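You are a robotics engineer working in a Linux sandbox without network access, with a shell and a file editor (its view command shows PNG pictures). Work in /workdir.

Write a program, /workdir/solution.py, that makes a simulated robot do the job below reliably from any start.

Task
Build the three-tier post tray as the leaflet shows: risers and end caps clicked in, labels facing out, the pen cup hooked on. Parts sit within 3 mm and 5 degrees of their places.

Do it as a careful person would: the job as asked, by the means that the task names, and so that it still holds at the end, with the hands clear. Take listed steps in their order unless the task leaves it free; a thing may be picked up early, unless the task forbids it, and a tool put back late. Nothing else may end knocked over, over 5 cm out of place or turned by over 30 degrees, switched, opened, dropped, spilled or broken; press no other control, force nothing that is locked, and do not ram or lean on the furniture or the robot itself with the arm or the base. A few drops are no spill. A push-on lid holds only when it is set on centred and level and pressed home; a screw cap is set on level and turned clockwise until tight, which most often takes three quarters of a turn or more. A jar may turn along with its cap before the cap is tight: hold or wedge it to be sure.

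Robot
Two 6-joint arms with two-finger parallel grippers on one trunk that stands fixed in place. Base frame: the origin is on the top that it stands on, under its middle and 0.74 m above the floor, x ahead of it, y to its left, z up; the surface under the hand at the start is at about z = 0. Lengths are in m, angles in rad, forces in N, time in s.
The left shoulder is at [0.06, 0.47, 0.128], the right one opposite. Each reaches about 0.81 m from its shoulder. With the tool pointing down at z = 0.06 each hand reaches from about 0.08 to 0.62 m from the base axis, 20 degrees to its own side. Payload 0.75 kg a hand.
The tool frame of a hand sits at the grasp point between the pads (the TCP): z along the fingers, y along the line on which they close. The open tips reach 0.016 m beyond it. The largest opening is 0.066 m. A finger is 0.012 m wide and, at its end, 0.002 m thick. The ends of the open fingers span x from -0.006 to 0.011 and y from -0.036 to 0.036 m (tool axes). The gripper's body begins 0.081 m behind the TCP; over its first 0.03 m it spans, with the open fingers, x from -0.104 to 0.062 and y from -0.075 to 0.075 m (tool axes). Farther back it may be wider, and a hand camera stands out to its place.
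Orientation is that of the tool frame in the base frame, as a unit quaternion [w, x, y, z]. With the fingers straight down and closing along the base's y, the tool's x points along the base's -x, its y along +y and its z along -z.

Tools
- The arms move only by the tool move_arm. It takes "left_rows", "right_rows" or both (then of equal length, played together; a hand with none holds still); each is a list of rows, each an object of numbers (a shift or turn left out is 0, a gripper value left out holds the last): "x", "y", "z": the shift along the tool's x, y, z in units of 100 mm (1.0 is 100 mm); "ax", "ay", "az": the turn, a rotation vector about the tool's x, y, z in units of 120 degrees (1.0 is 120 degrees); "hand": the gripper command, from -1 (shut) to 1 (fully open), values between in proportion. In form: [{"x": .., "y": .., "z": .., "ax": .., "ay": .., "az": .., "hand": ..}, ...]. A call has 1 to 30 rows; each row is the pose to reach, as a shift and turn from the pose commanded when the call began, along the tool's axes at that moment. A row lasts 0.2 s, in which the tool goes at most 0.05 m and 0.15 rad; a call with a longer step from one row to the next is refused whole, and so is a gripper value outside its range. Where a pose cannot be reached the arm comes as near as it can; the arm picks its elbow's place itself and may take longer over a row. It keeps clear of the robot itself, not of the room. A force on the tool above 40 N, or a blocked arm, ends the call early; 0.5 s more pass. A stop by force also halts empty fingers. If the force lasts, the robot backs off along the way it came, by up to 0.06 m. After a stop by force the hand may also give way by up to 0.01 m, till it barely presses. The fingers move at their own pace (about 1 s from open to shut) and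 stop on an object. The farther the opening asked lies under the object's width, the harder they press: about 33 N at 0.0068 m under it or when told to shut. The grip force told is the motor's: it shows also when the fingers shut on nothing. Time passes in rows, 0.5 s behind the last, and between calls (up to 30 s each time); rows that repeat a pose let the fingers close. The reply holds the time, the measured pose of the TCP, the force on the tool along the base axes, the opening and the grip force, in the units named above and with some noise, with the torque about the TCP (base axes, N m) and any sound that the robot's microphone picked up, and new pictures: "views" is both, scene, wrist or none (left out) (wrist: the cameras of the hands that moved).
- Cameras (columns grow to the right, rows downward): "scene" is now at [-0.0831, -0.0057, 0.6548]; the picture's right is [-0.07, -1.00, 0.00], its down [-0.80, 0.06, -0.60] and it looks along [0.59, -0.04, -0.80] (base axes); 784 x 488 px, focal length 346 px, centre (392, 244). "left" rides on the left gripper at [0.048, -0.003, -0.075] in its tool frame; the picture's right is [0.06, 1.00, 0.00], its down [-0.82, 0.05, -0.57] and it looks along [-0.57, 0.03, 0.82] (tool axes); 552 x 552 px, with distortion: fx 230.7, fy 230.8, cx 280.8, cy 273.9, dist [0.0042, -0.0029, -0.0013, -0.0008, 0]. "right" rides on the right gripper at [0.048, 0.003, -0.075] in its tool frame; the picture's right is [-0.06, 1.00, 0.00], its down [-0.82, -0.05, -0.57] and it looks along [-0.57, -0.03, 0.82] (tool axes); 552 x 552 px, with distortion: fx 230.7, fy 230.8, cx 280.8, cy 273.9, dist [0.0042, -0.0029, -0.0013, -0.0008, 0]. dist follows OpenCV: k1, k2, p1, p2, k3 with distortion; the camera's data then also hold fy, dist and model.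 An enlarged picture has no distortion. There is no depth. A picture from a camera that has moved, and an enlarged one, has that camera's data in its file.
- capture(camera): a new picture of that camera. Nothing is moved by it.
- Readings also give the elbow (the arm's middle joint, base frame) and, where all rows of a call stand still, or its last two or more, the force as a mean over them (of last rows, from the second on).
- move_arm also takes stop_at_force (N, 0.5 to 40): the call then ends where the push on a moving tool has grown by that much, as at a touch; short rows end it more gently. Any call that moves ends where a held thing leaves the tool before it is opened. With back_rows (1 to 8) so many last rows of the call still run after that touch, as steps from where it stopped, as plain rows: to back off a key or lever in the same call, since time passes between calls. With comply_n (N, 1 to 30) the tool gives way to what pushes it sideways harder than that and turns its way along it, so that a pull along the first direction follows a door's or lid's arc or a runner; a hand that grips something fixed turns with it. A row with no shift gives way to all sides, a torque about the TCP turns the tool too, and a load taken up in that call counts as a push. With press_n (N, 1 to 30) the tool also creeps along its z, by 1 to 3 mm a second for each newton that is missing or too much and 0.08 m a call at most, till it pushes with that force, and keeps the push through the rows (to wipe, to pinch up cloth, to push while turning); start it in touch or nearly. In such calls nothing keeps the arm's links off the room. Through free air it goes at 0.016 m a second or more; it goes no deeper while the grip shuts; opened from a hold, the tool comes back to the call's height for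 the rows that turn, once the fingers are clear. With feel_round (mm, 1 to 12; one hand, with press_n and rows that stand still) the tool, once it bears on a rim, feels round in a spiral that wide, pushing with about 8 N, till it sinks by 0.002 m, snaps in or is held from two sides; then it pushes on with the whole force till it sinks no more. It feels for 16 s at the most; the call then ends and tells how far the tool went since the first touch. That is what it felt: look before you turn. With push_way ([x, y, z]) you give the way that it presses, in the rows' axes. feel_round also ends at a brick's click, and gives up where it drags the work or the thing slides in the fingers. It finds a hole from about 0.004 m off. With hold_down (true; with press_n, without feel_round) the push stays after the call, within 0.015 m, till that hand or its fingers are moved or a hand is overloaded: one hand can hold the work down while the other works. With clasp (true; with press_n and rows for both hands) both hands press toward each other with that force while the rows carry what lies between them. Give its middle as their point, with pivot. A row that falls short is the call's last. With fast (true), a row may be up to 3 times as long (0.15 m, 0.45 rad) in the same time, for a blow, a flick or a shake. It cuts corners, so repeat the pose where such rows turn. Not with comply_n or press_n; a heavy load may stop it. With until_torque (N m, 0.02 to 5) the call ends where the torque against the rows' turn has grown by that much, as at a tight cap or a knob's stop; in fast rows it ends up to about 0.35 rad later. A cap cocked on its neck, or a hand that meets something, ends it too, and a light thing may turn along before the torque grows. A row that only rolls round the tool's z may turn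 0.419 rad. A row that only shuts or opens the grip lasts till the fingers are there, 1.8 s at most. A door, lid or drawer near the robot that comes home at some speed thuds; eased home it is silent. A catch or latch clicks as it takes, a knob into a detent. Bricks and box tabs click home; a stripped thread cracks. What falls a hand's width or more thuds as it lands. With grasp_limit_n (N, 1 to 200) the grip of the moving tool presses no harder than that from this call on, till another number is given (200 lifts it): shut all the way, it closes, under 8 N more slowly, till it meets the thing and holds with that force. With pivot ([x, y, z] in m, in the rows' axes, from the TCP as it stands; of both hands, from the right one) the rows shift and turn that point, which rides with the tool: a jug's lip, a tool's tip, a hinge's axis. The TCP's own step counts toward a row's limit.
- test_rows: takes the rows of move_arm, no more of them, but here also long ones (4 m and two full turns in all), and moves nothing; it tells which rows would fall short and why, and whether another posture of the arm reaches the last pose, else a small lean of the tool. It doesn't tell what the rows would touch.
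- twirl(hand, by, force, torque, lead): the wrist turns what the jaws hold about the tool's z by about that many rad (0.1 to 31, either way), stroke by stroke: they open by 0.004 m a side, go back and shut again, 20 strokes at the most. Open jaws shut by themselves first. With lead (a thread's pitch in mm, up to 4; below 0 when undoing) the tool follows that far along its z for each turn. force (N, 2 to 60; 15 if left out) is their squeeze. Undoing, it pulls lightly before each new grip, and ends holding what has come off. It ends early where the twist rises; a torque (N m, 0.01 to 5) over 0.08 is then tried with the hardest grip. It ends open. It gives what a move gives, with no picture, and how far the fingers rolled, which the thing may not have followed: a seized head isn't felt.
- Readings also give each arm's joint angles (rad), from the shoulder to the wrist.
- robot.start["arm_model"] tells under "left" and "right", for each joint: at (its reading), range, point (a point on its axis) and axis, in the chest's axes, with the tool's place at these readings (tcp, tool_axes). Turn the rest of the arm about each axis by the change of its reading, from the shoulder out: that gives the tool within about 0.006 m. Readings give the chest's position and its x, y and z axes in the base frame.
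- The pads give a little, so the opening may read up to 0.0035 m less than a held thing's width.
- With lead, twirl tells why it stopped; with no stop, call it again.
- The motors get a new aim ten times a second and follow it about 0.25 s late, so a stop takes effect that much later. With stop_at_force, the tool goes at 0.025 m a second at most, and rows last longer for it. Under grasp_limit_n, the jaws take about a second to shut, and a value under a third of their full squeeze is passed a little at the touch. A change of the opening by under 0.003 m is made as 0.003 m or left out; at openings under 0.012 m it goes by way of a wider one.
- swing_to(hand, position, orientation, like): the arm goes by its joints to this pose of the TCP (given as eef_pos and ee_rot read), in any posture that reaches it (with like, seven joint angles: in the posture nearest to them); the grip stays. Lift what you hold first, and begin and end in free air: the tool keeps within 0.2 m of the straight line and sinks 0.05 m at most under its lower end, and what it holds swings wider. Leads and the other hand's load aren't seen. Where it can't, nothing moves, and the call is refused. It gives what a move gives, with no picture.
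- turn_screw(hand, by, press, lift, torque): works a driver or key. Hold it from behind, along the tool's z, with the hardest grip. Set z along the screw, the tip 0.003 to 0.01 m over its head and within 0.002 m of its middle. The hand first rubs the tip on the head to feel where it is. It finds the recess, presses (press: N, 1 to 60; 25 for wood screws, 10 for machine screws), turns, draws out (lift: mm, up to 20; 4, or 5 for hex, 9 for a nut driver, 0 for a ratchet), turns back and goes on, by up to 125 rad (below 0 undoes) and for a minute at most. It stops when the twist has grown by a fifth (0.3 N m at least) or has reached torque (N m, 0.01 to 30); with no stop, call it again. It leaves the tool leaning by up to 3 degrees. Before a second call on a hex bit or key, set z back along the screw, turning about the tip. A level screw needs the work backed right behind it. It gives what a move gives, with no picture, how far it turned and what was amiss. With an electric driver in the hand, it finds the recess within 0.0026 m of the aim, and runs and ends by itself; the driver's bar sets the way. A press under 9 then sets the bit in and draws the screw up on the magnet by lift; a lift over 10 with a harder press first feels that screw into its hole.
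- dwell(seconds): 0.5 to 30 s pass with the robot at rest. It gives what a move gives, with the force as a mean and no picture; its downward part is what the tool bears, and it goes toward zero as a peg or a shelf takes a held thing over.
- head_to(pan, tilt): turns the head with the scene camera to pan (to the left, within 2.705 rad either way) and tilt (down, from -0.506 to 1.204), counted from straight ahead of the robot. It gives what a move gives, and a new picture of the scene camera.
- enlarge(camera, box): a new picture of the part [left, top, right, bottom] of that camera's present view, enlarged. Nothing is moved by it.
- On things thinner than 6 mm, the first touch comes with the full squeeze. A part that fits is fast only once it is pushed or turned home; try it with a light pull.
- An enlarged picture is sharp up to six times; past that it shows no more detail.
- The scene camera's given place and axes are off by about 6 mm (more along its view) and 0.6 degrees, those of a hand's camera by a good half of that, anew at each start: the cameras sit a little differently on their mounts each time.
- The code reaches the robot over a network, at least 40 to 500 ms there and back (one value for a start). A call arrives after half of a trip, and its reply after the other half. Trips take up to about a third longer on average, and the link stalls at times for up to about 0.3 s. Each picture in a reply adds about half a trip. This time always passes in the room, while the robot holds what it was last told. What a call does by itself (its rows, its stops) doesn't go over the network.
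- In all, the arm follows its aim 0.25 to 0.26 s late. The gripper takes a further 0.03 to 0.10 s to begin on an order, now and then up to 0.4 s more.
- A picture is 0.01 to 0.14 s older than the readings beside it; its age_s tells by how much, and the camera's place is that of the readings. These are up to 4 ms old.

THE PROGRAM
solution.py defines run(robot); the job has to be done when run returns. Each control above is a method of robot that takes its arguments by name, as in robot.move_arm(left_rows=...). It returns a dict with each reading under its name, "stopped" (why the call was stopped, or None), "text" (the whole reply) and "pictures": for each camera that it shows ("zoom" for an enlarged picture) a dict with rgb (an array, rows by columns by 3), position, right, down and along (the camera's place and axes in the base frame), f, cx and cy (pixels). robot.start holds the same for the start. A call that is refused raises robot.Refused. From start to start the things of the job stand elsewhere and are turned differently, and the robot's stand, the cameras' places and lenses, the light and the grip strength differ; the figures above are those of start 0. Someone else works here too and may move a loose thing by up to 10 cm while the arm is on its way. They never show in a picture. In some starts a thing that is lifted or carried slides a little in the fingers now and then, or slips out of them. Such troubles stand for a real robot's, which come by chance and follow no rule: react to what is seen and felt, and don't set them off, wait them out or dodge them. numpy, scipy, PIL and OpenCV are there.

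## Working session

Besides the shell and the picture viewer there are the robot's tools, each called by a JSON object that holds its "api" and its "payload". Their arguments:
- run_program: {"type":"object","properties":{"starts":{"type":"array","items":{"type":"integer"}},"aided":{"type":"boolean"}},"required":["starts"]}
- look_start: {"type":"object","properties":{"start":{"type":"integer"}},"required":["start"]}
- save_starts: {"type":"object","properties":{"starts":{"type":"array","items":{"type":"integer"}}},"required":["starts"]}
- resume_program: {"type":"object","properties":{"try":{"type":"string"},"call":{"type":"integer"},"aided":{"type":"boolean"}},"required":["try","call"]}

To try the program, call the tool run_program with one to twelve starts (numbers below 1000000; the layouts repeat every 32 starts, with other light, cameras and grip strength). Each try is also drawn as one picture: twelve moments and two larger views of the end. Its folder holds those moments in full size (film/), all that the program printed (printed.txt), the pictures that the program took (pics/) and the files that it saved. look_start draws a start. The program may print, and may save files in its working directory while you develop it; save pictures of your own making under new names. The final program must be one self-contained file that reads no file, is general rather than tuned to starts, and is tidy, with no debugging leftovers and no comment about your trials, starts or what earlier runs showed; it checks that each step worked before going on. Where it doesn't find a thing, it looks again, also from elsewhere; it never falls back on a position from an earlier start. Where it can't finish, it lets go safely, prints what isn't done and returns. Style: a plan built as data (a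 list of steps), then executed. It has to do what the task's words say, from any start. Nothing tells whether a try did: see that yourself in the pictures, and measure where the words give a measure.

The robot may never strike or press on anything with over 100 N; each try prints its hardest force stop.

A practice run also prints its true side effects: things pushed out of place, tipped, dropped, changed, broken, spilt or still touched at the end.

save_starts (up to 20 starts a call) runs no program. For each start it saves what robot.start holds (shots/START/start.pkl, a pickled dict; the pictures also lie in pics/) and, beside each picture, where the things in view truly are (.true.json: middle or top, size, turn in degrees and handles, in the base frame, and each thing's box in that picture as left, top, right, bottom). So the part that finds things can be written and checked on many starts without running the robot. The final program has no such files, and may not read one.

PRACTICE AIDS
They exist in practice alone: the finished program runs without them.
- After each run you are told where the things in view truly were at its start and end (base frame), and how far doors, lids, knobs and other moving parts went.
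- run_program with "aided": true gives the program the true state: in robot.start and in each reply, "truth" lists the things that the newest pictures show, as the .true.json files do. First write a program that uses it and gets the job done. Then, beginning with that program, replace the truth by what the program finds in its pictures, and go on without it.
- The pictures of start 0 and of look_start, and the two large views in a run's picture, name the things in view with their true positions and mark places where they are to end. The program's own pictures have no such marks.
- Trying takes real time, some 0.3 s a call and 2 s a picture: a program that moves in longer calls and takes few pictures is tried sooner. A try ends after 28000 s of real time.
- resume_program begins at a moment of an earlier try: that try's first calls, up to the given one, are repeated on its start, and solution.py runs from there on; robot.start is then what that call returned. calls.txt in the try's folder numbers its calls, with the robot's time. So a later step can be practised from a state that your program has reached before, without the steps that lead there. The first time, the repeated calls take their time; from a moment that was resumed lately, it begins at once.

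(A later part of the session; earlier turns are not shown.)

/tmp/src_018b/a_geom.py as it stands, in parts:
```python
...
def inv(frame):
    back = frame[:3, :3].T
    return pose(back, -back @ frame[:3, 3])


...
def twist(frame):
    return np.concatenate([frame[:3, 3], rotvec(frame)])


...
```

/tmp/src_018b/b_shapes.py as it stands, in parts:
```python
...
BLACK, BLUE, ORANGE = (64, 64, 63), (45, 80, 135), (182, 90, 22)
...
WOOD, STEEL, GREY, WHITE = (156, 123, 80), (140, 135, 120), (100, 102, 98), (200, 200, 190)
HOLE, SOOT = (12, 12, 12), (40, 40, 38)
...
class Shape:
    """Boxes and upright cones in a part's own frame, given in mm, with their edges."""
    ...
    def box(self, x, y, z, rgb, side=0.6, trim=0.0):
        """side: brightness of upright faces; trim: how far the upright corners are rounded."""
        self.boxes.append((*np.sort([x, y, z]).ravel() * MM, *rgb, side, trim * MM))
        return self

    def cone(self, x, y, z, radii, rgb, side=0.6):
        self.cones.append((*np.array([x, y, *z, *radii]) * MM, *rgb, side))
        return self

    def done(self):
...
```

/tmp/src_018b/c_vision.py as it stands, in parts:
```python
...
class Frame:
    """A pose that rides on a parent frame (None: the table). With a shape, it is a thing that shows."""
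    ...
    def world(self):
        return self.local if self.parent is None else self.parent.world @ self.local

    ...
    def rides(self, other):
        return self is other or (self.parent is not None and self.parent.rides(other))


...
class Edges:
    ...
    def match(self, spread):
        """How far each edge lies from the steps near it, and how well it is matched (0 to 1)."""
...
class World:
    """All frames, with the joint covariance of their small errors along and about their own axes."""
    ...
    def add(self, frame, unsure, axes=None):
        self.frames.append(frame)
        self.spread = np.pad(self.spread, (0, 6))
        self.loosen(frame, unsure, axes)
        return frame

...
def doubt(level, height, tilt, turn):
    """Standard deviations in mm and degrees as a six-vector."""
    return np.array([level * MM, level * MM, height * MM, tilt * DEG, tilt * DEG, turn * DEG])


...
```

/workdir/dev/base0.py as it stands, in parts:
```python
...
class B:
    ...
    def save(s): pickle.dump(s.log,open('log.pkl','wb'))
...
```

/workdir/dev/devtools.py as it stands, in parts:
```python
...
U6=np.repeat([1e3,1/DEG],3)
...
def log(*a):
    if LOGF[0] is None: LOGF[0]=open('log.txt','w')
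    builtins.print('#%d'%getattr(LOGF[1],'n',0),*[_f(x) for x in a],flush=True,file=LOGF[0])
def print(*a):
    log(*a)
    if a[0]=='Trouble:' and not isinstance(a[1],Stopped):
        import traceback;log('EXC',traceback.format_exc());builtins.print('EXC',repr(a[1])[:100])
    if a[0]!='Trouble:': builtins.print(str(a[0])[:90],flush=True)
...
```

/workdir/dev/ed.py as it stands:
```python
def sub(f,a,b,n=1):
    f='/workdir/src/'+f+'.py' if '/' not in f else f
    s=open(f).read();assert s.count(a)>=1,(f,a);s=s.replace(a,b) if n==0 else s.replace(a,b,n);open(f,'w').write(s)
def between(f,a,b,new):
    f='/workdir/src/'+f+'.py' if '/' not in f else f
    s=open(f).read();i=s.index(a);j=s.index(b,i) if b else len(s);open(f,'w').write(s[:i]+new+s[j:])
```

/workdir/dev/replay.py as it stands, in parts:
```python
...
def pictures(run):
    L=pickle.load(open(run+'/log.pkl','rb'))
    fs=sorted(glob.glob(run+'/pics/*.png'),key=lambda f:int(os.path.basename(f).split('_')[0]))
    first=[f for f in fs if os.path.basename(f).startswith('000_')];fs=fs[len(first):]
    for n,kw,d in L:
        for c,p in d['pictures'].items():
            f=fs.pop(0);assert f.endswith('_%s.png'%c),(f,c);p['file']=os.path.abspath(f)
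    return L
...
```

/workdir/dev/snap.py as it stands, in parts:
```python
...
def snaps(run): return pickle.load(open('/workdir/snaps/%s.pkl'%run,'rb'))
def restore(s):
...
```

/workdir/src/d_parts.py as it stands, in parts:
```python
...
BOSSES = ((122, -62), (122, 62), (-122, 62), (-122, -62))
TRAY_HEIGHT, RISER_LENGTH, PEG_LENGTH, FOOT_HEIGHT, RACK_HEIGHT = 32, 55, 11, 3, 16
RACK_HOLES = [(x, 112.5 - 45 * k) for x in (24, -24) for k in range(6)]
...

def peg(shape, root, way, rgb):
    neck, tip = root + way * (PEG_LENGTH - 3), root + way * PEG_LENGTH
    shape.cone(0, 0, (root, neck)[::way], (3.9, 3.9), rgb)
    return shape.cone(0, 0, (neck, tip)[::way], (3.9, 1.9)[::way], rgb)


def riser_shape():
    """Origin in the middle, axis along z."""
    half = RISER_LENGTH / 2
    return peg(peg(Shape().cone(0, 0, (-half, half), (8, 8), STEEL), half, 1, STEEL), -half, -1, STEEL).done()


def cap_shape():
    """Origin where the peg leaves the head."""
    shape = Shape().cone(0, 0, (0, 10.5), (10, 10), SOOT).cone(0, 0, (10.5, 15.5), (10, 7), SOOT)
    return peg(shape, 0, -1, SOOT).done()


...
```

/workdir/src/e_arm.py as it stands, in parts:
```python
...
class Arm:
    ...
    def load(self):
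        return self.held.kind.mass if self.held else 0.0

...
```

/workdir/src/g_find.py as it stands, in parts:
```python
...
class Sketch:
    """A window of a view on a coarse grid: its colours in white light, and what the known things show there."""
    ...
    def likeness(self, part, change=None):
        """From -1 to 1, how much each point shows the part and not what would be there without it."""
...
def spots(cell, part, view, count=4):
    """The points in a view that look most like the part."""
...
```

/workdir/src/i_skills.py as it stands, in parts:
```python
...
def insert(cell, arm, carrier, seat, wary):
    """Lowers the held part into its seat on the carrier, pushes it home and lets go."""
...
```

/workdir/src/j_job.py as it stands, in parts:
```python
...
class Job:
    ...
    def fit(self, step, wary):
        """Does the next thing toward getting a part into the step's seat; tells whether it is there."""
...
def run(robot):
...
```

```bash
cd /workdir && cat dev/crop.py; grep -n "pinpoint" runs/019_start44/log.txt | sed -n '16,24p' | cut -c1-160; grep "end cap 4" runs/019_start44/log.txt | grep -v guess | cut -c1-130 | head -24
```

```text
"""crop.py x0 y0 x1 y1 cols tile run:call[_k] ... -> /tmp/m.png"""
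import sys,glob
from PIL import Image,ImageDraw
box=tuple(map(int,sys.argv[1:5]));cols,tile=int(sys.argv[5]),int(sys.argv[6]);fs=[];run=None
for a in sys.argv[7:]:
    if ':' in a: run,a=a.split(':')
    n,k=(a.split('_')+['0'])[:2];n=int(n)
    c=sorted(f for f in glob.glob(f'/workdir/runs/{run}/ov*_{k}.jpg') if int(f.split('/ov')[1][:4])<=n)[-1];fs.append(c)
h=tile*(box[3]-box[1])//(box[2]-box[0])
W=Image.new('RGB',(cols*tile,-(-len(fs)//cols)*h))
for i,f in enumerate(fs):
    im=Image.open(f).crop(box).resize((tile,h),Image.BICUBIC);ImageDraw.Draw(im).text((3,h-12),f.split('start')[1],fill=(255,255,0));W.paste(im,(i%cols*tile,i//cols*h))
W.save('/tmp/m.png')
792:#763   pinpoint [[[117.54, 66.98], [215.72, 84.43]], [[0.0, 0.0], [66.8, 43.54]]] [0.6 1.0 19.5]
827:#794   pinpoint [[[98.02, 56.41], [212.19, 95.57]], [[18.62, 4.71], [211.81, 123.21]]] [-0.6 -0.8 17.8]
839:#803   pinpoint [[[102.08, 55.57], [213.56, 88.68]], [[7.2, 4.14], [216.34, 124.47]]] [-1.4 0.5 20.1]
866:#832   pinpoint [[[73.32, 28.6], [72.76, 20.44]], [[15.42, 5.41], [151.03, 86.38]]] [2.1 0.0 15.6]
878:#847   pinpoint [[[54.0, 18.1], [53.81, 18.77]], [[21.4, 8.48], [153.41, 99.07]]] [-1.5 -0.1 15.5]
890:#855   pinpoint [[[54.0, 17.92], [69.97, 29.15]], [[20.32, 8.88], [154.62, 97.97]]] [-3.0 0.9 17.8]
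902:#863   pinpoint [[[53.0, 18.2], [68.78, 30.17]], [[20.55, 9.63], [165.96, 100.82]]] [-1.3 2.1 17.1]
918:#878   pinpoint [[[55.0, 18.63], [134.55, 69.7]], [[28.82, 10.11], [186.99, 101.68]]] [-1.2 -0.9 16.4]
930:#888   pinpoint [[[55.0, 17.42], [145.83, 77.45]], [[29.92, 14.15], [192.63, 107.92]]] [-0.9 0.9 16.1]
#24 confirm end cap 4 46.3837 0.0286
#31 confirm end cap 4 81.6381 0.0095
#38 confirm end cap 4 82.7709 0.0081
#45 confirm end cap 4 0 0.0
#51 confirm end cap 4 0 0.0
#59 confirm end cap 4 0.0 0.0
#64 confirm end cap 4 0.0 0.0
#71 confirm end cap 4 0 0.0
#74 found end cap 4 True [489.3 -187.7 11.0 91.5 9.3 8.9]
#680 == fit end cap 4 right [-15.6 0.0 13.9 0.0 117.0 0.0] 0.04 3.6394
#682 Trouble: the end cap 4 is not where it was
#688 confirm end cap 4 56.9375 0.0
#688 confirm end cap 4 56.9375 0.0
#692 confirm end cap 4 106.2222 0.0
#692 confirm end cap 4 106.2222 0.0
#698 confirm end cap 4 65.8887 0.0414
#698 confirm end cap 4 67.0029 0.0082
#702 confirm end cap 4 97.2563 0.0
#702 confirm end cap 4 96.9967 0.0001
#709 confirm end cap 4 25.5981 0.0
#709 confirm end cap 4 25.5981 0.0
#717 confirm end cap 4 0 0.0
#717 confirm end cap 4 0 0.0
#724 confirm end cap 4 0.0 0.0
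```

```bash
cd /workdir && python3 dev/crop.py 0 0 552 552 3 400 019_start44:792 794 803 826 830 832 && cp /tmp/m.png /tmp/m1.png; grep -n "guess end cap 4" runs/019_start44/log.txt | awk '{print $1,$6,$7,$8,$9,$10,$12,$14,$16,$18}' | sort -k10 -n -r | head -12;  grep -A12 "^#824" runs/019_start44/log.txt | cut -c1-120 | head -12; grep -B4 "^#824" runs/019_start44/log.txt | cut -c1-120|head -4
```

```text
807:#776 [326.0 -60.6 234.8] 50 180 1.02 57 0.66 1.70
810:#776 [326.0 -60.6 234.8] 140 180 1.02 57 0.65 1.69
809:#776 [326.0 -60.6 234.8] 110 180 1.02 58 0.64 1.68
808:#776 [326.0 -60.6 234.8] 80 180 1.02 59 0.63 1.67
806:#776 [326.0 -60.6 234.8] 20 180 1.02 57 0.63 1.67
804:#776 [331.4 -61.4 229.3] -100 90 1.03 56 0.54 1.57
805:#776 [320.6 -59.2 229.3] 80 90 1.02 67 0.51 1.56
90:#55 [334.5 184.5 10.0] -70 90 0.82 121 0.03 0.86
89:#55 [326.4 180.3 10.0] 110 90 0.83 90 0.03 0.86
148:#73 [490.4 -187.0 10.0] 10 90 0.53 62 0.25 0.80
708:#699 [458.4 -604.6 10.0] 70 90 0.61 64 0.18 0.79
727:#705 [595.7 71.8 10.0] 100 90 0.78 92 0.00 0.78
#824   grip 0.0185 33.5
#826   held 0.3 [[24.03, 0.34]] [-0.5 -0.1 -2.1 -0.0 0.5 -0.0]
#826   held 5 [[27.15, 0.5]] [8.3 -0.3 -6.4 -0.1 -17.7 -0.0]
#828   held 0.3 [[24.79, 0.67], [171.8, 0.62]] [8.8 -0.5 -6.2 -0.2 -19.3 -0.0]
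#828   held 5 [[27.13, 0.68], [171.26, 0.62]] [9.1 -0.5 -5.8 -0.2 -21.0 -0.0]
#828   seat [-1.3 3.7 30.1]
#830   held 0.3 [[24.31, 0.58], [165.42, 0.57]] [8.7 -0.5 -6.2 -0.3 -19.2 -0.0]
#830   held 5 [[20.61, 0.54], [165.28, 0.57]] [8.3 -0.5 -4.5 -0.2 -20.7 -0.0]
#830   seat [1.3 0.5 16.6]
#832   pinpoint [[[73.32, 28.6], [72.76, 20.44]], [[15.42, 5.41], [151.03, 86.38]]] [2.1 0.0 15.6]
#838   lined [0.0 0.0] [0.7 0.4 13.8]
#839   down [0.5 0.3 11.4] [3.9 -8.5 4.0]
#817 == fit end cap 1 left [-0.0 0.0 23.5 0.0 180.0 0.0] 0.04 1.5929
#819   look 32.4298 0.1965 0.766 [-4.9 2.2 34.1 0.1 -0.4 -0.3]
#821   look 38.2549 0.1969 0.7394 [-0.8 0.4 17.3 0.1 -0.3 0.0]
#823   look 39.8458 0.1657 0.707 [0.0 -0.4 -1.4 -0.2 0.1 0.2]
```

View /tmp/m1.png

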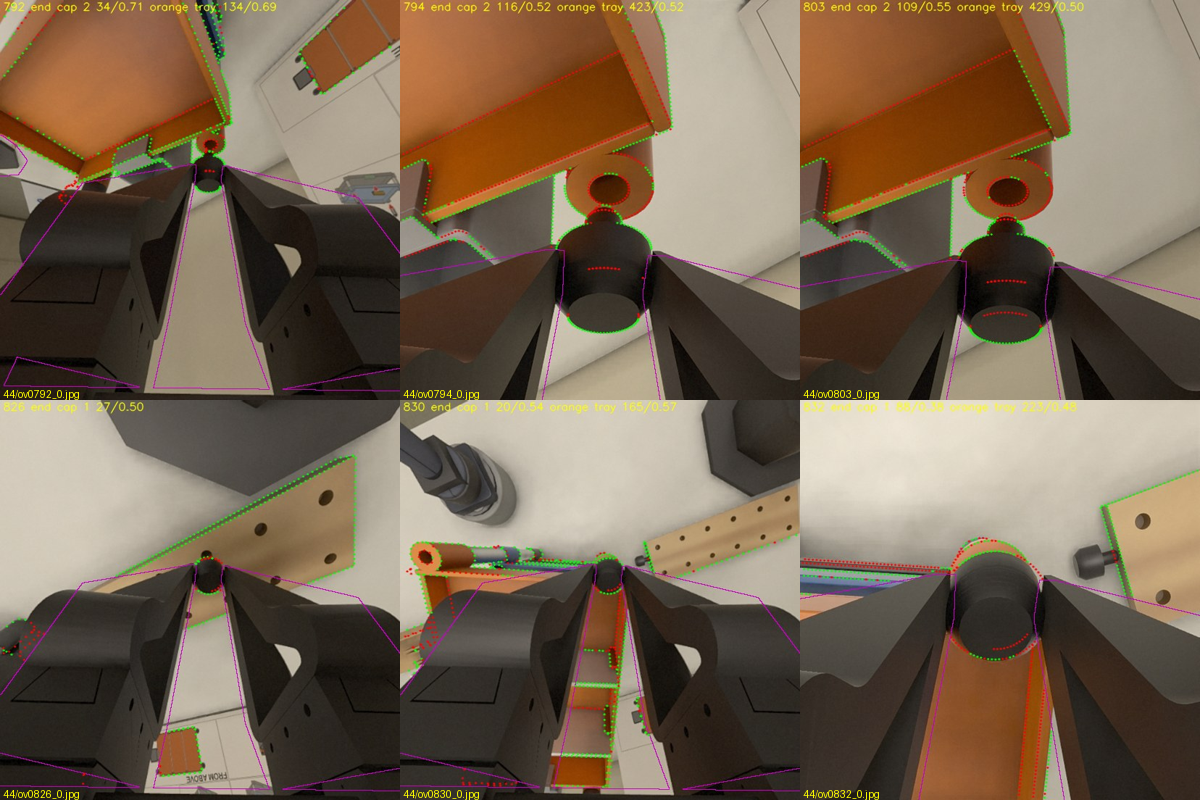

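```bash
cd /workdir && cat > dev/raw.py <<'E'
"""raw.py cols tile run:call:x0,y0,x1,y1 ... -> /tmp/m.png (gamma lifted)"""
import sys;sys.path.insert(0,'/workdir/dev')
from replay import *
from PIL import ImageDraw
cols,tile=int(sys.argv[1]),int(sys.argv[2]);C={};ims=[]
for a in sys.argv[3:]:
    p=a.split(':')
    if len(p)==3: run=p.pop(0)
    if run not in C: C[run]=pictures('/workdir/runs/'+run)
    f=list(C[run][int(p[0])-1][2]['pictures'].values())[0]['file'];im=Image.open(f).convert('RGB')
    if p[1]: im=im.crop(tuple(map(int,p[1].split(','))))
    im=im.resize((tile,tile*im.size[1]//im.size[0]),Image.BICUBIC);im=Image.fromarray((255*(np.array(im)/255.)**.6).astype('u1'));ImageDraw.Draw(im).text((3,3),p[0],fill=(255,0,0));ims.append(im)
h=max(i.size[1] for i in ims);W=Image.new('RGB',(cols*tile,-(-len(ims)//cols)*h))
for i,im in enumerate(ims): W.paste(im,(i%cols*tile,i//cols*h))
W.save('/tmp/m.png')
E
python3 dev/raw.py 3 400 019_start44:831:360,185,460,285 832: 794: 802:210,210,380,380 803: 763:; (OMP_NUM_THREADS=1 python3 dev/replay.py runs/019_start44 920 & OMP_NUM_THREADS=1 python3 dev/replay.py runs/019_start35; wait)
```

```text
runs/019_start35 754 361 123 s
runs/019_start44 920 429 174 s
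```

View /tmp/m.png

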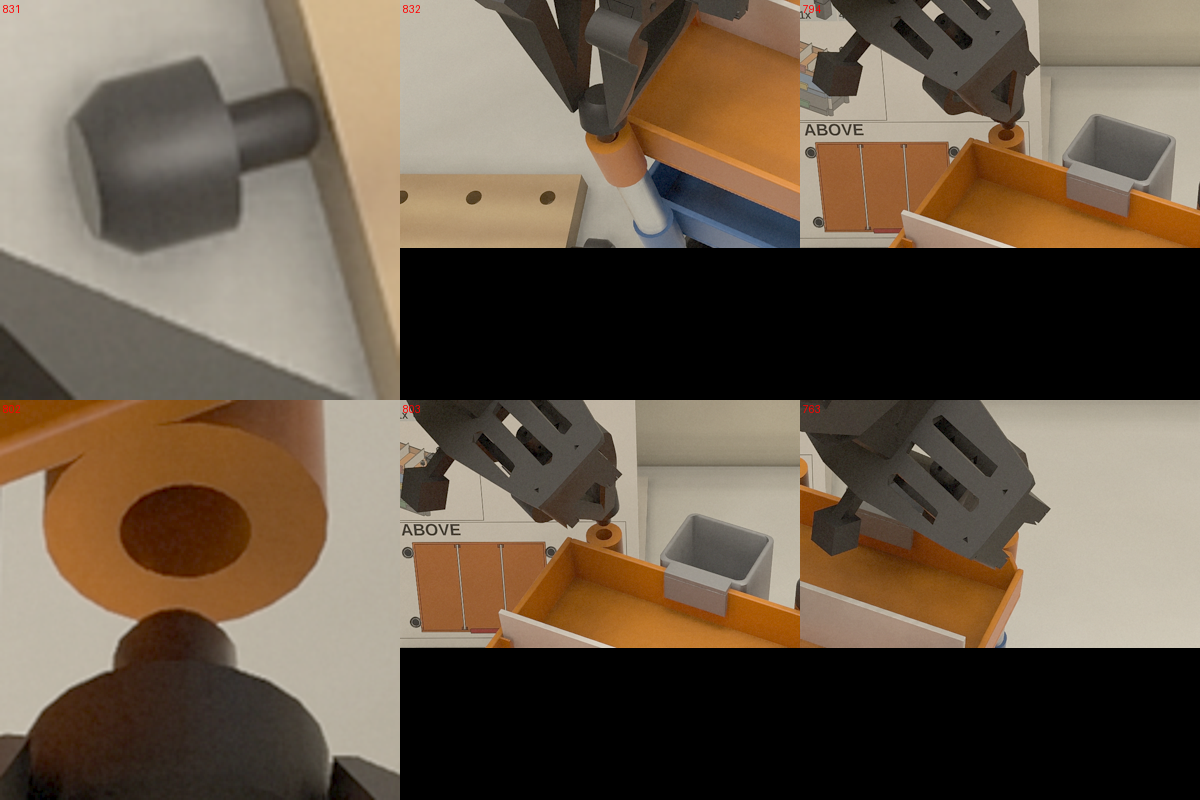

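```bash
cd /workdir && python3 - <<'E'
import json,glob
S={}
for f in glob.glob('shots/*/pics/*.true.json'):
    j=json.load(open(f));j=j['things'] if isinstance(j,dict) else j
    for t in j: S.setdefault(t['name'],set()).add(tuple(t.get('size',())))
for k,v in S.items(): print(k,list(v)[:3])
E
cat > dev/shapefit.py <<'E'
from snap import *
which=sys.argv[1]
def cap(p):
    R,h1,h2,rt,rp,L,c,r0=p
    return Shape().cone(0,0,(0,h1),(R,R),SOOT).cone(0,0,(h1,h2),(R,rt),SOOT).cone(0,0,(-L+c,0),(rp,rp),SOOT).cone(0,0,(-L,-L+c),(r0,rp),SOOT).done()
def riser(p):
    R,h,rp,L,c,r0=p;s=Shape().cone(0,0,(-h,h),(R,R),STEEL)
    s.cone(0,0,(-L+c,-h),(rp,rp),STEEL).cone(0,0,(-L,-L+c),(r0,rp),STEEL).cone(0,0,(h,L-c),(rp,rp),STEEL).cone(0,0,(L-c,L),(rp,r0),STEEL)
    return s.done()
F,p,names={'cap':(cap,[10,12,16,7,3.9,11,3,1.9],'R h1 h2 rt rp L c r0'),'riser':(riser,[8,27.5,3.9,38.5,3,1.9],'R h rp L c r0')}[which]
p=np.array(p,float);data=[]
for run in('019_start44','019_start35'):
    for s in snaps(run):
        if s['caller']=='pinpoint' and which in s['names'][s['focus'][0]] and not(run[-2:]=='44' and s['n']>820):
            c,views,focus=restore(s)
            for f,a in zip(c.world.frames,s['after']): f.local=a
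            vs=[]
            for v in views:
                v.camera=Frame('cam',v.camera.world);vs.append(v)
            arm=next(a for a in c.arms if a.held)
            data.append((vs,focus[0].world,[Frame(t.name,t.world,None,t.shape,t.shiny) for t in c.world.things if t is not focus[0] and 'tray' in t.name],arm.hand.world,arm.grasp.tool))
print(len(data))
def score(p,show=False):
    sh=F(p);tot=np.zeros(2)
    for vs,w,others,hand,tool in data:
        W=World();f=W.add(Frame('x',w,None,sh,which=='riser'),np.array([1e-3,5e-4,1e-3,.01,.05,.01]),hand)
        W.fit(vs[:1],[f],2,[f]+others)
        for e in W.edges:
            q=e.match(0.7)[4]/np.maximum(e.strength.max(1),.3);tot+=(e.trust*e.outline).sum(),(e.trust*q*e.outline).sum()
        if show: print((twist(inv(hand)@f.world@tool)*U6).round(1),end=' ')
    return tot[1]/tot[0]
print(score(p))
for rnd,step in enumerate((.5,.25,.12)):
    for k in range(1,len(p)):
        ds=np.array([-2,-1,0,1,2])*step*(0.4 if names.split()[k] in('rp','rt') else 1);sc=[score(p+np.eye(len(p))[k]*d) for d in ds];p[k]+=ds[np.argmax(sc)]
    print(dict(zip(names.split(),p.round(2).tolist())),round(max(sc),3),flush=True)
score(p,True)
E
cd dev; (OMP_NUM_THREADS=1 python3 shapefit.py cap > /tmp/a.txt 2>&1 & OMP_NUM_THREADS=1 python3 shapefit.py riser > /tmp/b.txt 2>&1; wait); cat /tmp/a.txt /tmp/b.txt
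```

```text
black bottom tray [(0.264, 0.16, 0.035)]
blue middle tray [(0.264, 0.16, 0.032)]
orange top tray [(0.264, 0.16, 0.032)]
green label [(0.054, 0.008, 0.028)]
yellow label [(0.054, 0.008, 0.028)]
red label [(0.054, 0.008, 0.028)]
white divider [(0.003, 0.152, 0.044)]
grey pen cup [(0.052, 0.052, 0.07)]
silver riser [(0.016, 0.016, 0.078)]
11
Traceback (most recent call last):
  File "/workdir/dev/shapefit.py", line 32, in <module>
    print(score(p))
          ~~~~~^^^
  File "/workdir/dev/shapefit.py", line 27, in score
    W.fit(vs[:1],[f],2,[f]+others)
    ~~~~~^^^^^^^^^^^^^^^^^^^^^^^^^
  File "/tmp/sol.py", line 552, in fit
    levers = {frame: self.lever(frame) for frame in [*wanted, *(view.camera for view in views)]}
                     ~~~~~~~~~~^^^^^^^
  File "/tmp/sol.py", line 530, in lever
    world, part = frame.world, rows[:, self.slot(frame)]
                                       ~~~~~~~~~^^^^^^^
  File "/tmp/sol.py", line 496, in slot
    first = 6 * self.frames.index(frame)
                ~~~~~~~~~~~~~~~~~^^^^^^^
ValueError: <sol.Frame object at 0x7f1d05709850> is not in list
18
Traceback (most recent call last):
  File "/workdir/dev/shapefit.py", line 32, in <module>
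    print(score(p))
          ~~~~~^^^
  File "/workdir/dev/shapefit.py", line 27, in score
    W.fit(vs[:1],[f],2,[f]+others)
    ~~~~~^^^^^^^^^^^^^^^^^^^^^^^^^
  File "/tmp/sol.py", line 552, in fit
    levers = {frame: self.lever(frame) for frame in [*wanted, *(view.camera for view in views)]}
                     ~~~~~~~~~~^^^^^^^
  File "/tmp/sol.py", line 530, in lever
    world, part = frame.world, rows[:, self.slot(frame)]
                                       ~~~~~~~~~^^^^^^^
  File "/tmp/sol.py", line 496, in slot
    first = 6 * self.frames.index(frame)
                ~~~~~~~~~~~~~~~~~^^^^^^^
ValueError: <sol.Frame object at 0x7f6586f15850> is not in list
```

```bash
cd /workdir/dev; sed -i 's/        W.fit(vs\[:1\]/        W.add(vs[0].camera,np.zeros(6));W.fit(vs[:1]/; s/\[10,12,16,7,3.9,11,3,1.9\]/[10,12,16,7,3.9,11.5,2,2.4]/; s/\[8,27.5,3.9,38.5,3,1.9\]/[8,27.5,3.9,39,2,2.4]/' shapefit.py; (OMP_NUM_THREADS=1 python3 shapefit.py cap > /tmp/a.txt 2>&1 & OMP_NUM_THREADS=1 python3 shapefit.py riser > /tmp/b.txt 2>&1; wait); cat /tmp/a.txt /tmp/b.txt
```

```text
11
0.7383459934348673
{'R': 10.0, 'h1': 12.0, 'h2': 16.0, 'rt': 6.8, 'rp': 4.3, 'L': 11.0, 'c': 2.0, 'r0': 2.9} 0.823
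{'R': 10.0, 'h1': 12.0, 'h2': 15.75, 'rt': 6.9, 'rp': 4.3, 'L': 11.0, 'c': 2.0, 'r0': 2.9} 0.839
{'R': 10.0, 'h1': 11.76, 'h2': 15.75, 'rt': 6.95, 'rp': 4.25, 'L': 11.0, 'c': 1.88, 'r0': 3.02} 0.851
[-1.4  0.2  2.2  0.3  3.  -0.2] [-1.3  0.1  2.4  0.2  2.5 -0.2] [-1.5  0.3  1.2  0.8  4.2 -0.3] [-1.7  0.3  1.1  0.8  5.4 -0.3] [-0.5  0.1  0.2  0.   2.8 -0. ] [-1.1 -0.   2.8 -0.6  2.5  0.3] [-1.1 -0.   2.8 -0.4  2.4  0.2] [ 0.1  0.   0.9 -0.3  0.6  0.1] [-1.  -0.  -1.  -0.3  1.9  0.1] [-1.  -0.1 -1.2 -0.4  2.4  0.2] [-1.2 -0.3 -1.7 -0.8  4.   0.5] 18
0.7787910188484584
{'R': 8.0, 'h': 27.5, 'rp': 4.1, 'L': 39.0, 'c': 2.0, 'r0': 2.4} 0.803
{'R': 8.0, 'h': 27.5, 'rp': 4.1, 'L': 38.75, 'c': 2.0, 'r0': 2.65} 0.81
{'R': 8.0, 'h': 27.5, 'rp': 4.2, 'L': 38.63, 'c': 2.0, 'r0': 2.77} 0.814
[-0.1 -0.1  0.7 -0.4  0.7  0.2] [-0.6 -0.2  0.5 -0.3  3.7  0.1] [-0.3 -0.1 -0.6 -0.4  0.8  0.2] [ 0.5 -0.1 -0.4 -0.2  0.7  0.1] [ 0.6 -0.  -0.6 -0.4  0.9  0.2] [ 1.2 -0.1  0.3 -0.2 -0.3  0.1] [ 1.3  0.1  1.4  0.1  1.7 -0.1] [-1.3  0.   2.5  0.   1.1 -0. ] [-3.5  0.   1.6 -0.9  0.3 -0. ] [-1.6  0.1  2.4 -0.3  0.   0. ] [-1.6 -0.  -0.2 -0.1  1.6  0.1] [-0.3  0.  -0.4  0.1  1.4 -0. ] [-1.   0.  -1.1  0.   0.7 -0. ] [-0.5 -0.  -0.1 -0.3  1.   0.1] [-0.4 -0.1  1.8 -0.4  2.3  0.4] [-0.8 -0.2  0.3 -0.7  1.3  0.4] [-1.6  0.1  0.7  0.4  1.4 -0.2] [-0.3  0.1  0.5  0.   1.2 -0. ] 
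```

```bash
cd /workdir && cat > /tmp/e.py <<'E'
import sys;sys.path.insert(0,'/workdir/dev')
from ed import *
between('d_parts','def peg(','def riser_shape','''def peg(shape, root, way, rgb):
    neck, tip = root + way * (PEG_LENGTH - 2), root + way * PEG_LENGTH
    shape.cone(0, 0, (root, neck)[::way], (4.2, 4.2), rgb)
    return shape.cone(0, 0, (neck, tip)[::way], (4.2, 2.8)[::way], rgb)


''')
sub('d_parts','(0, 10.5), (10, 10), SOOT).cone(0, 0, (10.5, 15.5)','(0, 11.9), (10, 10), SOOT).cone(0, 0, (11.9, 15.8)')
sub('d_parts','= 32, 55, 11, 3, 16','= 32, 55, 11.2, 3, 16')
E
python3 /tmp/e.py; cat > dev/trayfit.py <<'E'
from snap import *
def F(p,rgb):
    bx,by,R,r,a,b,t,hf=p
    s=Shape().box((-a,a),(-b,b),(0,3),np.array(rgb)*.9,.67).box((-a,a),(-b,t-b),(3,hf),rgb).box((-a,a),(b-t,b),(3,32),rgb)
    for k in(-1,1): s.box((k*(a-t),k*a),(t-b,b-t),(3,32),rgb)
    for x in(-bx,bx):
        for y in(-by,by): s.cone(x,y,(0,32),(R,R),rgb).cone(x,y,(32,32.02),(r,r),np.array(rgb)*.35)
    return s.done()
p=np.array([122,62,10,4.6,113,80,3,22.]);names='bx by R r a b t hf';data=[]
for s in snaps(sys.argv[1]):
    if s['caller']=='pinpoint' and 'black' not in s['names'][s['focus'][1]] and s['n']<900:
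        c,views,focus=restore(s)
        for f,a in zip(c.world.frames,s['after']): f.local=a
        for v in views: v.camera=Frame('cam',v.camera.world)
        data.append((views,focus[1].world,focus[1].rgb,[Frame(t.name,t.world,None,t.shape,t.shiny) for t in c.world.things if t is not focus[1] and(t.fitted or t.rides(c.parts['black tray']) or t is focus[0])]))
data=data[:14];print(len(data))
def score(p):
    tot=np.zeros(2);SH={rgb:F(p,rgb) for rgb in(BLUE,ORANGE)}
    for vs,w,rgb,others in data:
      for v in vs[:1]:
        W=World();f=W.add(Frame('x',w,None,SH[rgb]),doubt(1.5,1.5,.3,.3));W.add(v.camera,np.zeros(6))
        W.fit([v],[f],2,[f]+others)
        for e in W.edges:
            q=e.match(0.7)[4]/np.maximum(e.strength.max(1),.3);tot+=e.trust.sum(),(e.trust*q).sum()
    return tot[1]/tot[0]
print(score(p))
for rnd,step in enumerate((.3,.15)):
    for k in (0,1,2,3,6,7):
        ds=np.array([-2,-1,0,1,2])*step*(.4 if k in(2,3,6) else 1);sc=[score(p+np.eye(len(p))[k]*d) for d in ds];p[k]+=ds[np.argmax(sc)]
    print(dict(zip(names.split(),p.round(2).tolist())),round(max(sc),3),flush=True)
E
cd dev; (OMP_NUM_THREADS=1 python3 trayfit.py 019_start44 > /tmp/a.txt 2>&1 & OMP_NUM_THREADS=1 python3 trayfit.py 019_start35 > /tmp/b.txt 2>&1; wait); cat /tmp/a.txt /tmp/b.txt
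```

```text
14
0.5595307110425283
{'bx': 122.3, 'by': 62.3, 'R': 9.88, 'r': 4.6, 'a': 113.0, 'b': 80.0, 't': 3.24, 'hf': 21.7} 0.661
{'bx': 122.3, 'by': 62.15, 'R': 9.88, 'r': 4.6, 'a': 113.0, 'b': 80.0, 't': 3.36, 'hf': 21.7} 0.68
14
0.5790157573134368
{'bx': 122.3, 'by': 62.3, 'R': 10.0, 'r': 4.6, 'a': 113.0, 'b': 80.0, 't': 2.76, 'hf': 21.7} 0.657
{'bx': 122.45, 'by': 62.15, 'R': 9.94, 'r': 4.66, 'a': 113.0, 'b': 80.0, 't': 2.76, 'hf': 21.7} 0.672
```

```bash
cd /workdir && grep "end cap 4" runs/018_start44/log.txt | grep -v "guess\|confirm" | cut -c1-150 | head; grep "^#\(2[4-9]\|3[0-9]\) " runs/019_start44/log.txt | grep "guess end" | awk '{print $1,$6,$7,$8,$9,$10,$12,$14,$16,$18}' | sort -k10 -n -r | head -3; grep -h "found end cap\|found riser" runs/01[5-8]*/log.txt | awk '{if ($0 !~ /0\.[0-9] -?0\.[0-9] -?[0-9]+\.[0-9]\]/) print}' | cut -c1-100 | head; python3 - <<'E'
from PIL import Image
import glob
fs=sorted(glob.glob('/workdir/runs/019_start44/film/*'));print([f.split('/')[-1] for f in fs])
W=Image.new('RGB',(1200,450))
W.paste(Image.open('/workdir/runs/019_start44/pics/000_scene.png').crop((0,230,340,485)).resize((600,450),Image.BICUBIC),(0,0))
im=Image.open(fs[0]);print(im.size);W.paste(im.resize((600,600*im.size[1]//im.size[0])),(600,0));W.save('/tmp/m.png')
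E
```

```text
#28 found end cap 4 True [203.3 225.0 7.8 91.4 -4.4 -4.1]
#1134 == lay end cap 4 left [15.6 0.0 2.4 0.0 -76.9 0.0] 7.0812 [365.1 361.9 10.0 87.8 -23.5 -23.5]
#1155 found end cap 4 True [367.9 359.9 10.6 57.4 -73.6 35.6]
#1155 == fit end cap 4 left [-15.6 0.0 13.9 0.0 117.0 0.0] 0.04 3.8877
#1222 Trouble: the end cap 4 does not go in
#1224 Trouble: no room for the hand where the end cap 4 goes
#1234 found end cap 4 True [368.8 358.4 10.7 58.2 -74.5 35.4]
#1234 == fit end cap 4 left [11.3 0.0 19.4 -0.0 -139.9 -0.0] 0.04 4.159
#27 [198.2 -596.4 10.0] -100 90 0.30 61 0.13 0.43
#27 [193.8 -597.0 10.0] 100 90 0.29 70 0.10 0.40
#28 [231.1 -594.8 10.0] -90 90 0.26 61 0.11 0.38
#29 found end cap 4 [202.3 221.8 9.2 92.6 -3.8 -3.4]
#30 found end cap 4 [182.3 21.9 10.3 77.0 -61.9 -58.7]
#425 found riser 5 [354.7 -70.7 12.9 1.3 125.8 127.6]
#29 found end cap 4 [248.2 165.4 8.7 91.9 4.7 4.7]
#719 found end cap 1 [245.6 193.1 125.3 54.4 91.7 88.3]
#763 found end cap 4 [236.7 187.4 152.2 -89.4 -155.3 -1.3]
#361 found riser 3 True [306.9 404.6 8.1 88.8 9.1 9.2]
#28 found end cap 4 True [203.3 225.0 7.8 91.4 -4.4 -4.1]
#1155 found end cap 4 True [367.9 359.9 10.6 57.4 -73.6 35.6]
#1234 found end cap 4 True [368.8 358.4 10.7 58.2 -74.5 35.4]
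['00_0s.png', '01_127s.png', '02_387s.png', '03_623s.png', '04_889s.png', '05_1101s.png', '06_1341s.png', '07_1487s.png', '08_1638s.png', '09_1714s.png', '10_1792s.png', '11_1851s.png']
(640, 400)
```

View /tmp/m.png

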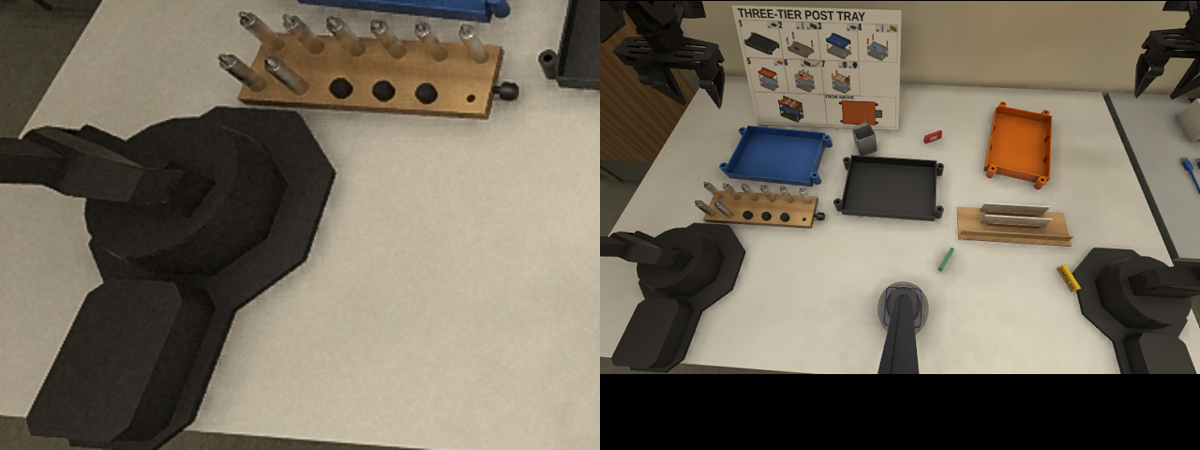

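```bash
cd /workdir && cat > dev/t30.py <<'E'
from snap import *
from replay import pictures
from PIL import Image
S=snaps('019_start44');s=[x for x in S if x['n']==24][-1]
c,views,focus=restore(s);L=pictures('/workdir/runs/019_start44')
ov=[d['pictures']['scene'] for n,k,d in L[:24] if n=='capture'][-1]
view=c.overview=c.view(rgb(ov),c.eye);part=c.parts['end cap 4'];part.lost=True
sk=Sketch(c,view,2);lk=sk.likeness(part)
print((spots(c,part,view,10)*1e3).round().tolist())
im=np.vstack([view.rgb,cv2.resize(np.dstack([lk.clip(0,1)*255,sk.open*60,(-lk).clip(0,1)*120]).astype('u1'),(784,488),interpolation=0)]);Image.fromarray(im[np.r_[150:440,638:928]]).save('/tmp/m.png')
E
cd dev && python3 t30.py
```

```text
[[432.0, 134.0, 0.0], [478.0, 156.0, 0.0], [214.0, -603.0, 0.0], [218.0, -605.0, 0.0], [264.0, -605.0, 0.0], [207.0, 224.0, 0.0], [332.0, -605.0, 0.0], [337.0, -603.0, 0.0], [459.0, -605.0, 0.0], [591.0, -607.0, 0.0]]
```

View /tmp/m.png

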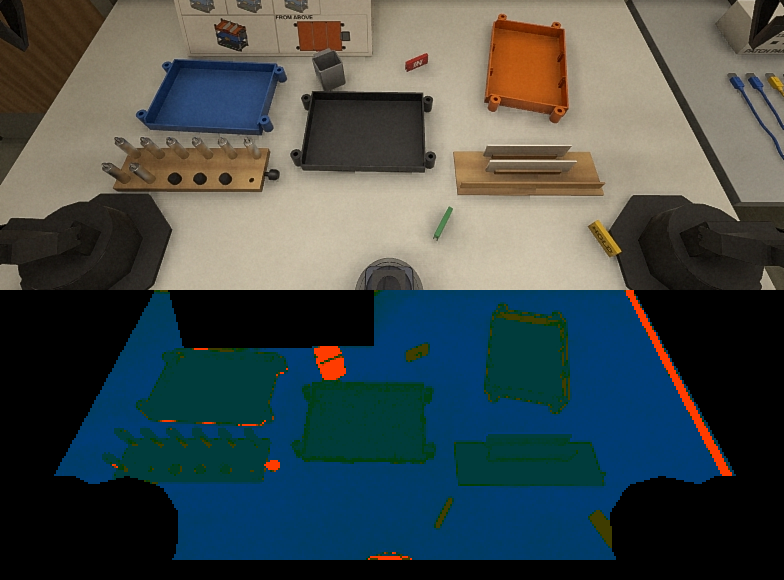

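```bash
cd /workdir && python3 - <<'E'
import glob,re,collections
R=collections.defaultdict(list)
for f in sorted(glob.glob('runs/01[5-9]*/log.txt')):
    best={}
    for l in open(f):
        g=re.match(r'#\d+\s+guess (.*?) \[.*cover (\S+) due (\S+) share (\S+) merit (\S+)',l)
        if g and float(g.group(4))>.25:
            v=(float(g.group(5)),float(g.group(4)))
            best[g.group(1)]=max(best.get(g.group(1),v),v)
        g=re.match(r'#(\d+) found (.*?) (True |False |None )?\[',l)
        if g and g.group(2) in best: R[g.group(2).rstrip(' 12345678').replace('green ','').replace('red ','').replace('yellow ','')].append((*best.pop(g.group(2)),f[6:8]+'/'+f.split('start')[1][:-8]))
for k,v in R.items(): print(k,len(v),' '.join('%.2f/%.2f@%s'%x for x in sorted(v)[:4]))
E
```

```text
blue tray 20 1.74/0.58@15/14 1.84/0.66@19/14 1.85/0.67@15/0 1.85/0.68@15/3
orange tray 20 1.76/0.61@15/14 1.77/0.61@15/12 1.84/0.65@15/9 1.84/0.66@15/2
black tray 24 1.77/0.69@15/4 1.78/0.71@15/2 1.79/0.70@15/16 1.85/0.74@15/1
leaflet 20 1.88/0.72@15/9 1.89/0.72@15/12 1.92/0.76@15/2 1.93/0.76@15/1
rack 20 1.81/0.65@19/14 1.83/0.65@19/44 1.88/0.67@18/44 1.90/0.70@15/16
stand 20 2.00/0.81@15/14 2.02/0.80@15/16 2.03/0.84@15/2 2.05/0.80@15/18
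pen cup 21 1.02/0.32@15/3 1.43/0.48@15/1 1.55/0.53@15/12 1.56/0.51@15/18
label 60 1.17/0.33@15/1 1.38/0.66@15/16 1.43/0.63@15/9 1.45/0.52@18/35
end cap 9 0.69/0.27@19/44 1.35/0.81@15/18 1.37/0.47@19/44 1.38/0.49@15/12
riser 2 0.99/0.27@18/33 1.28/0.54@15/16
```

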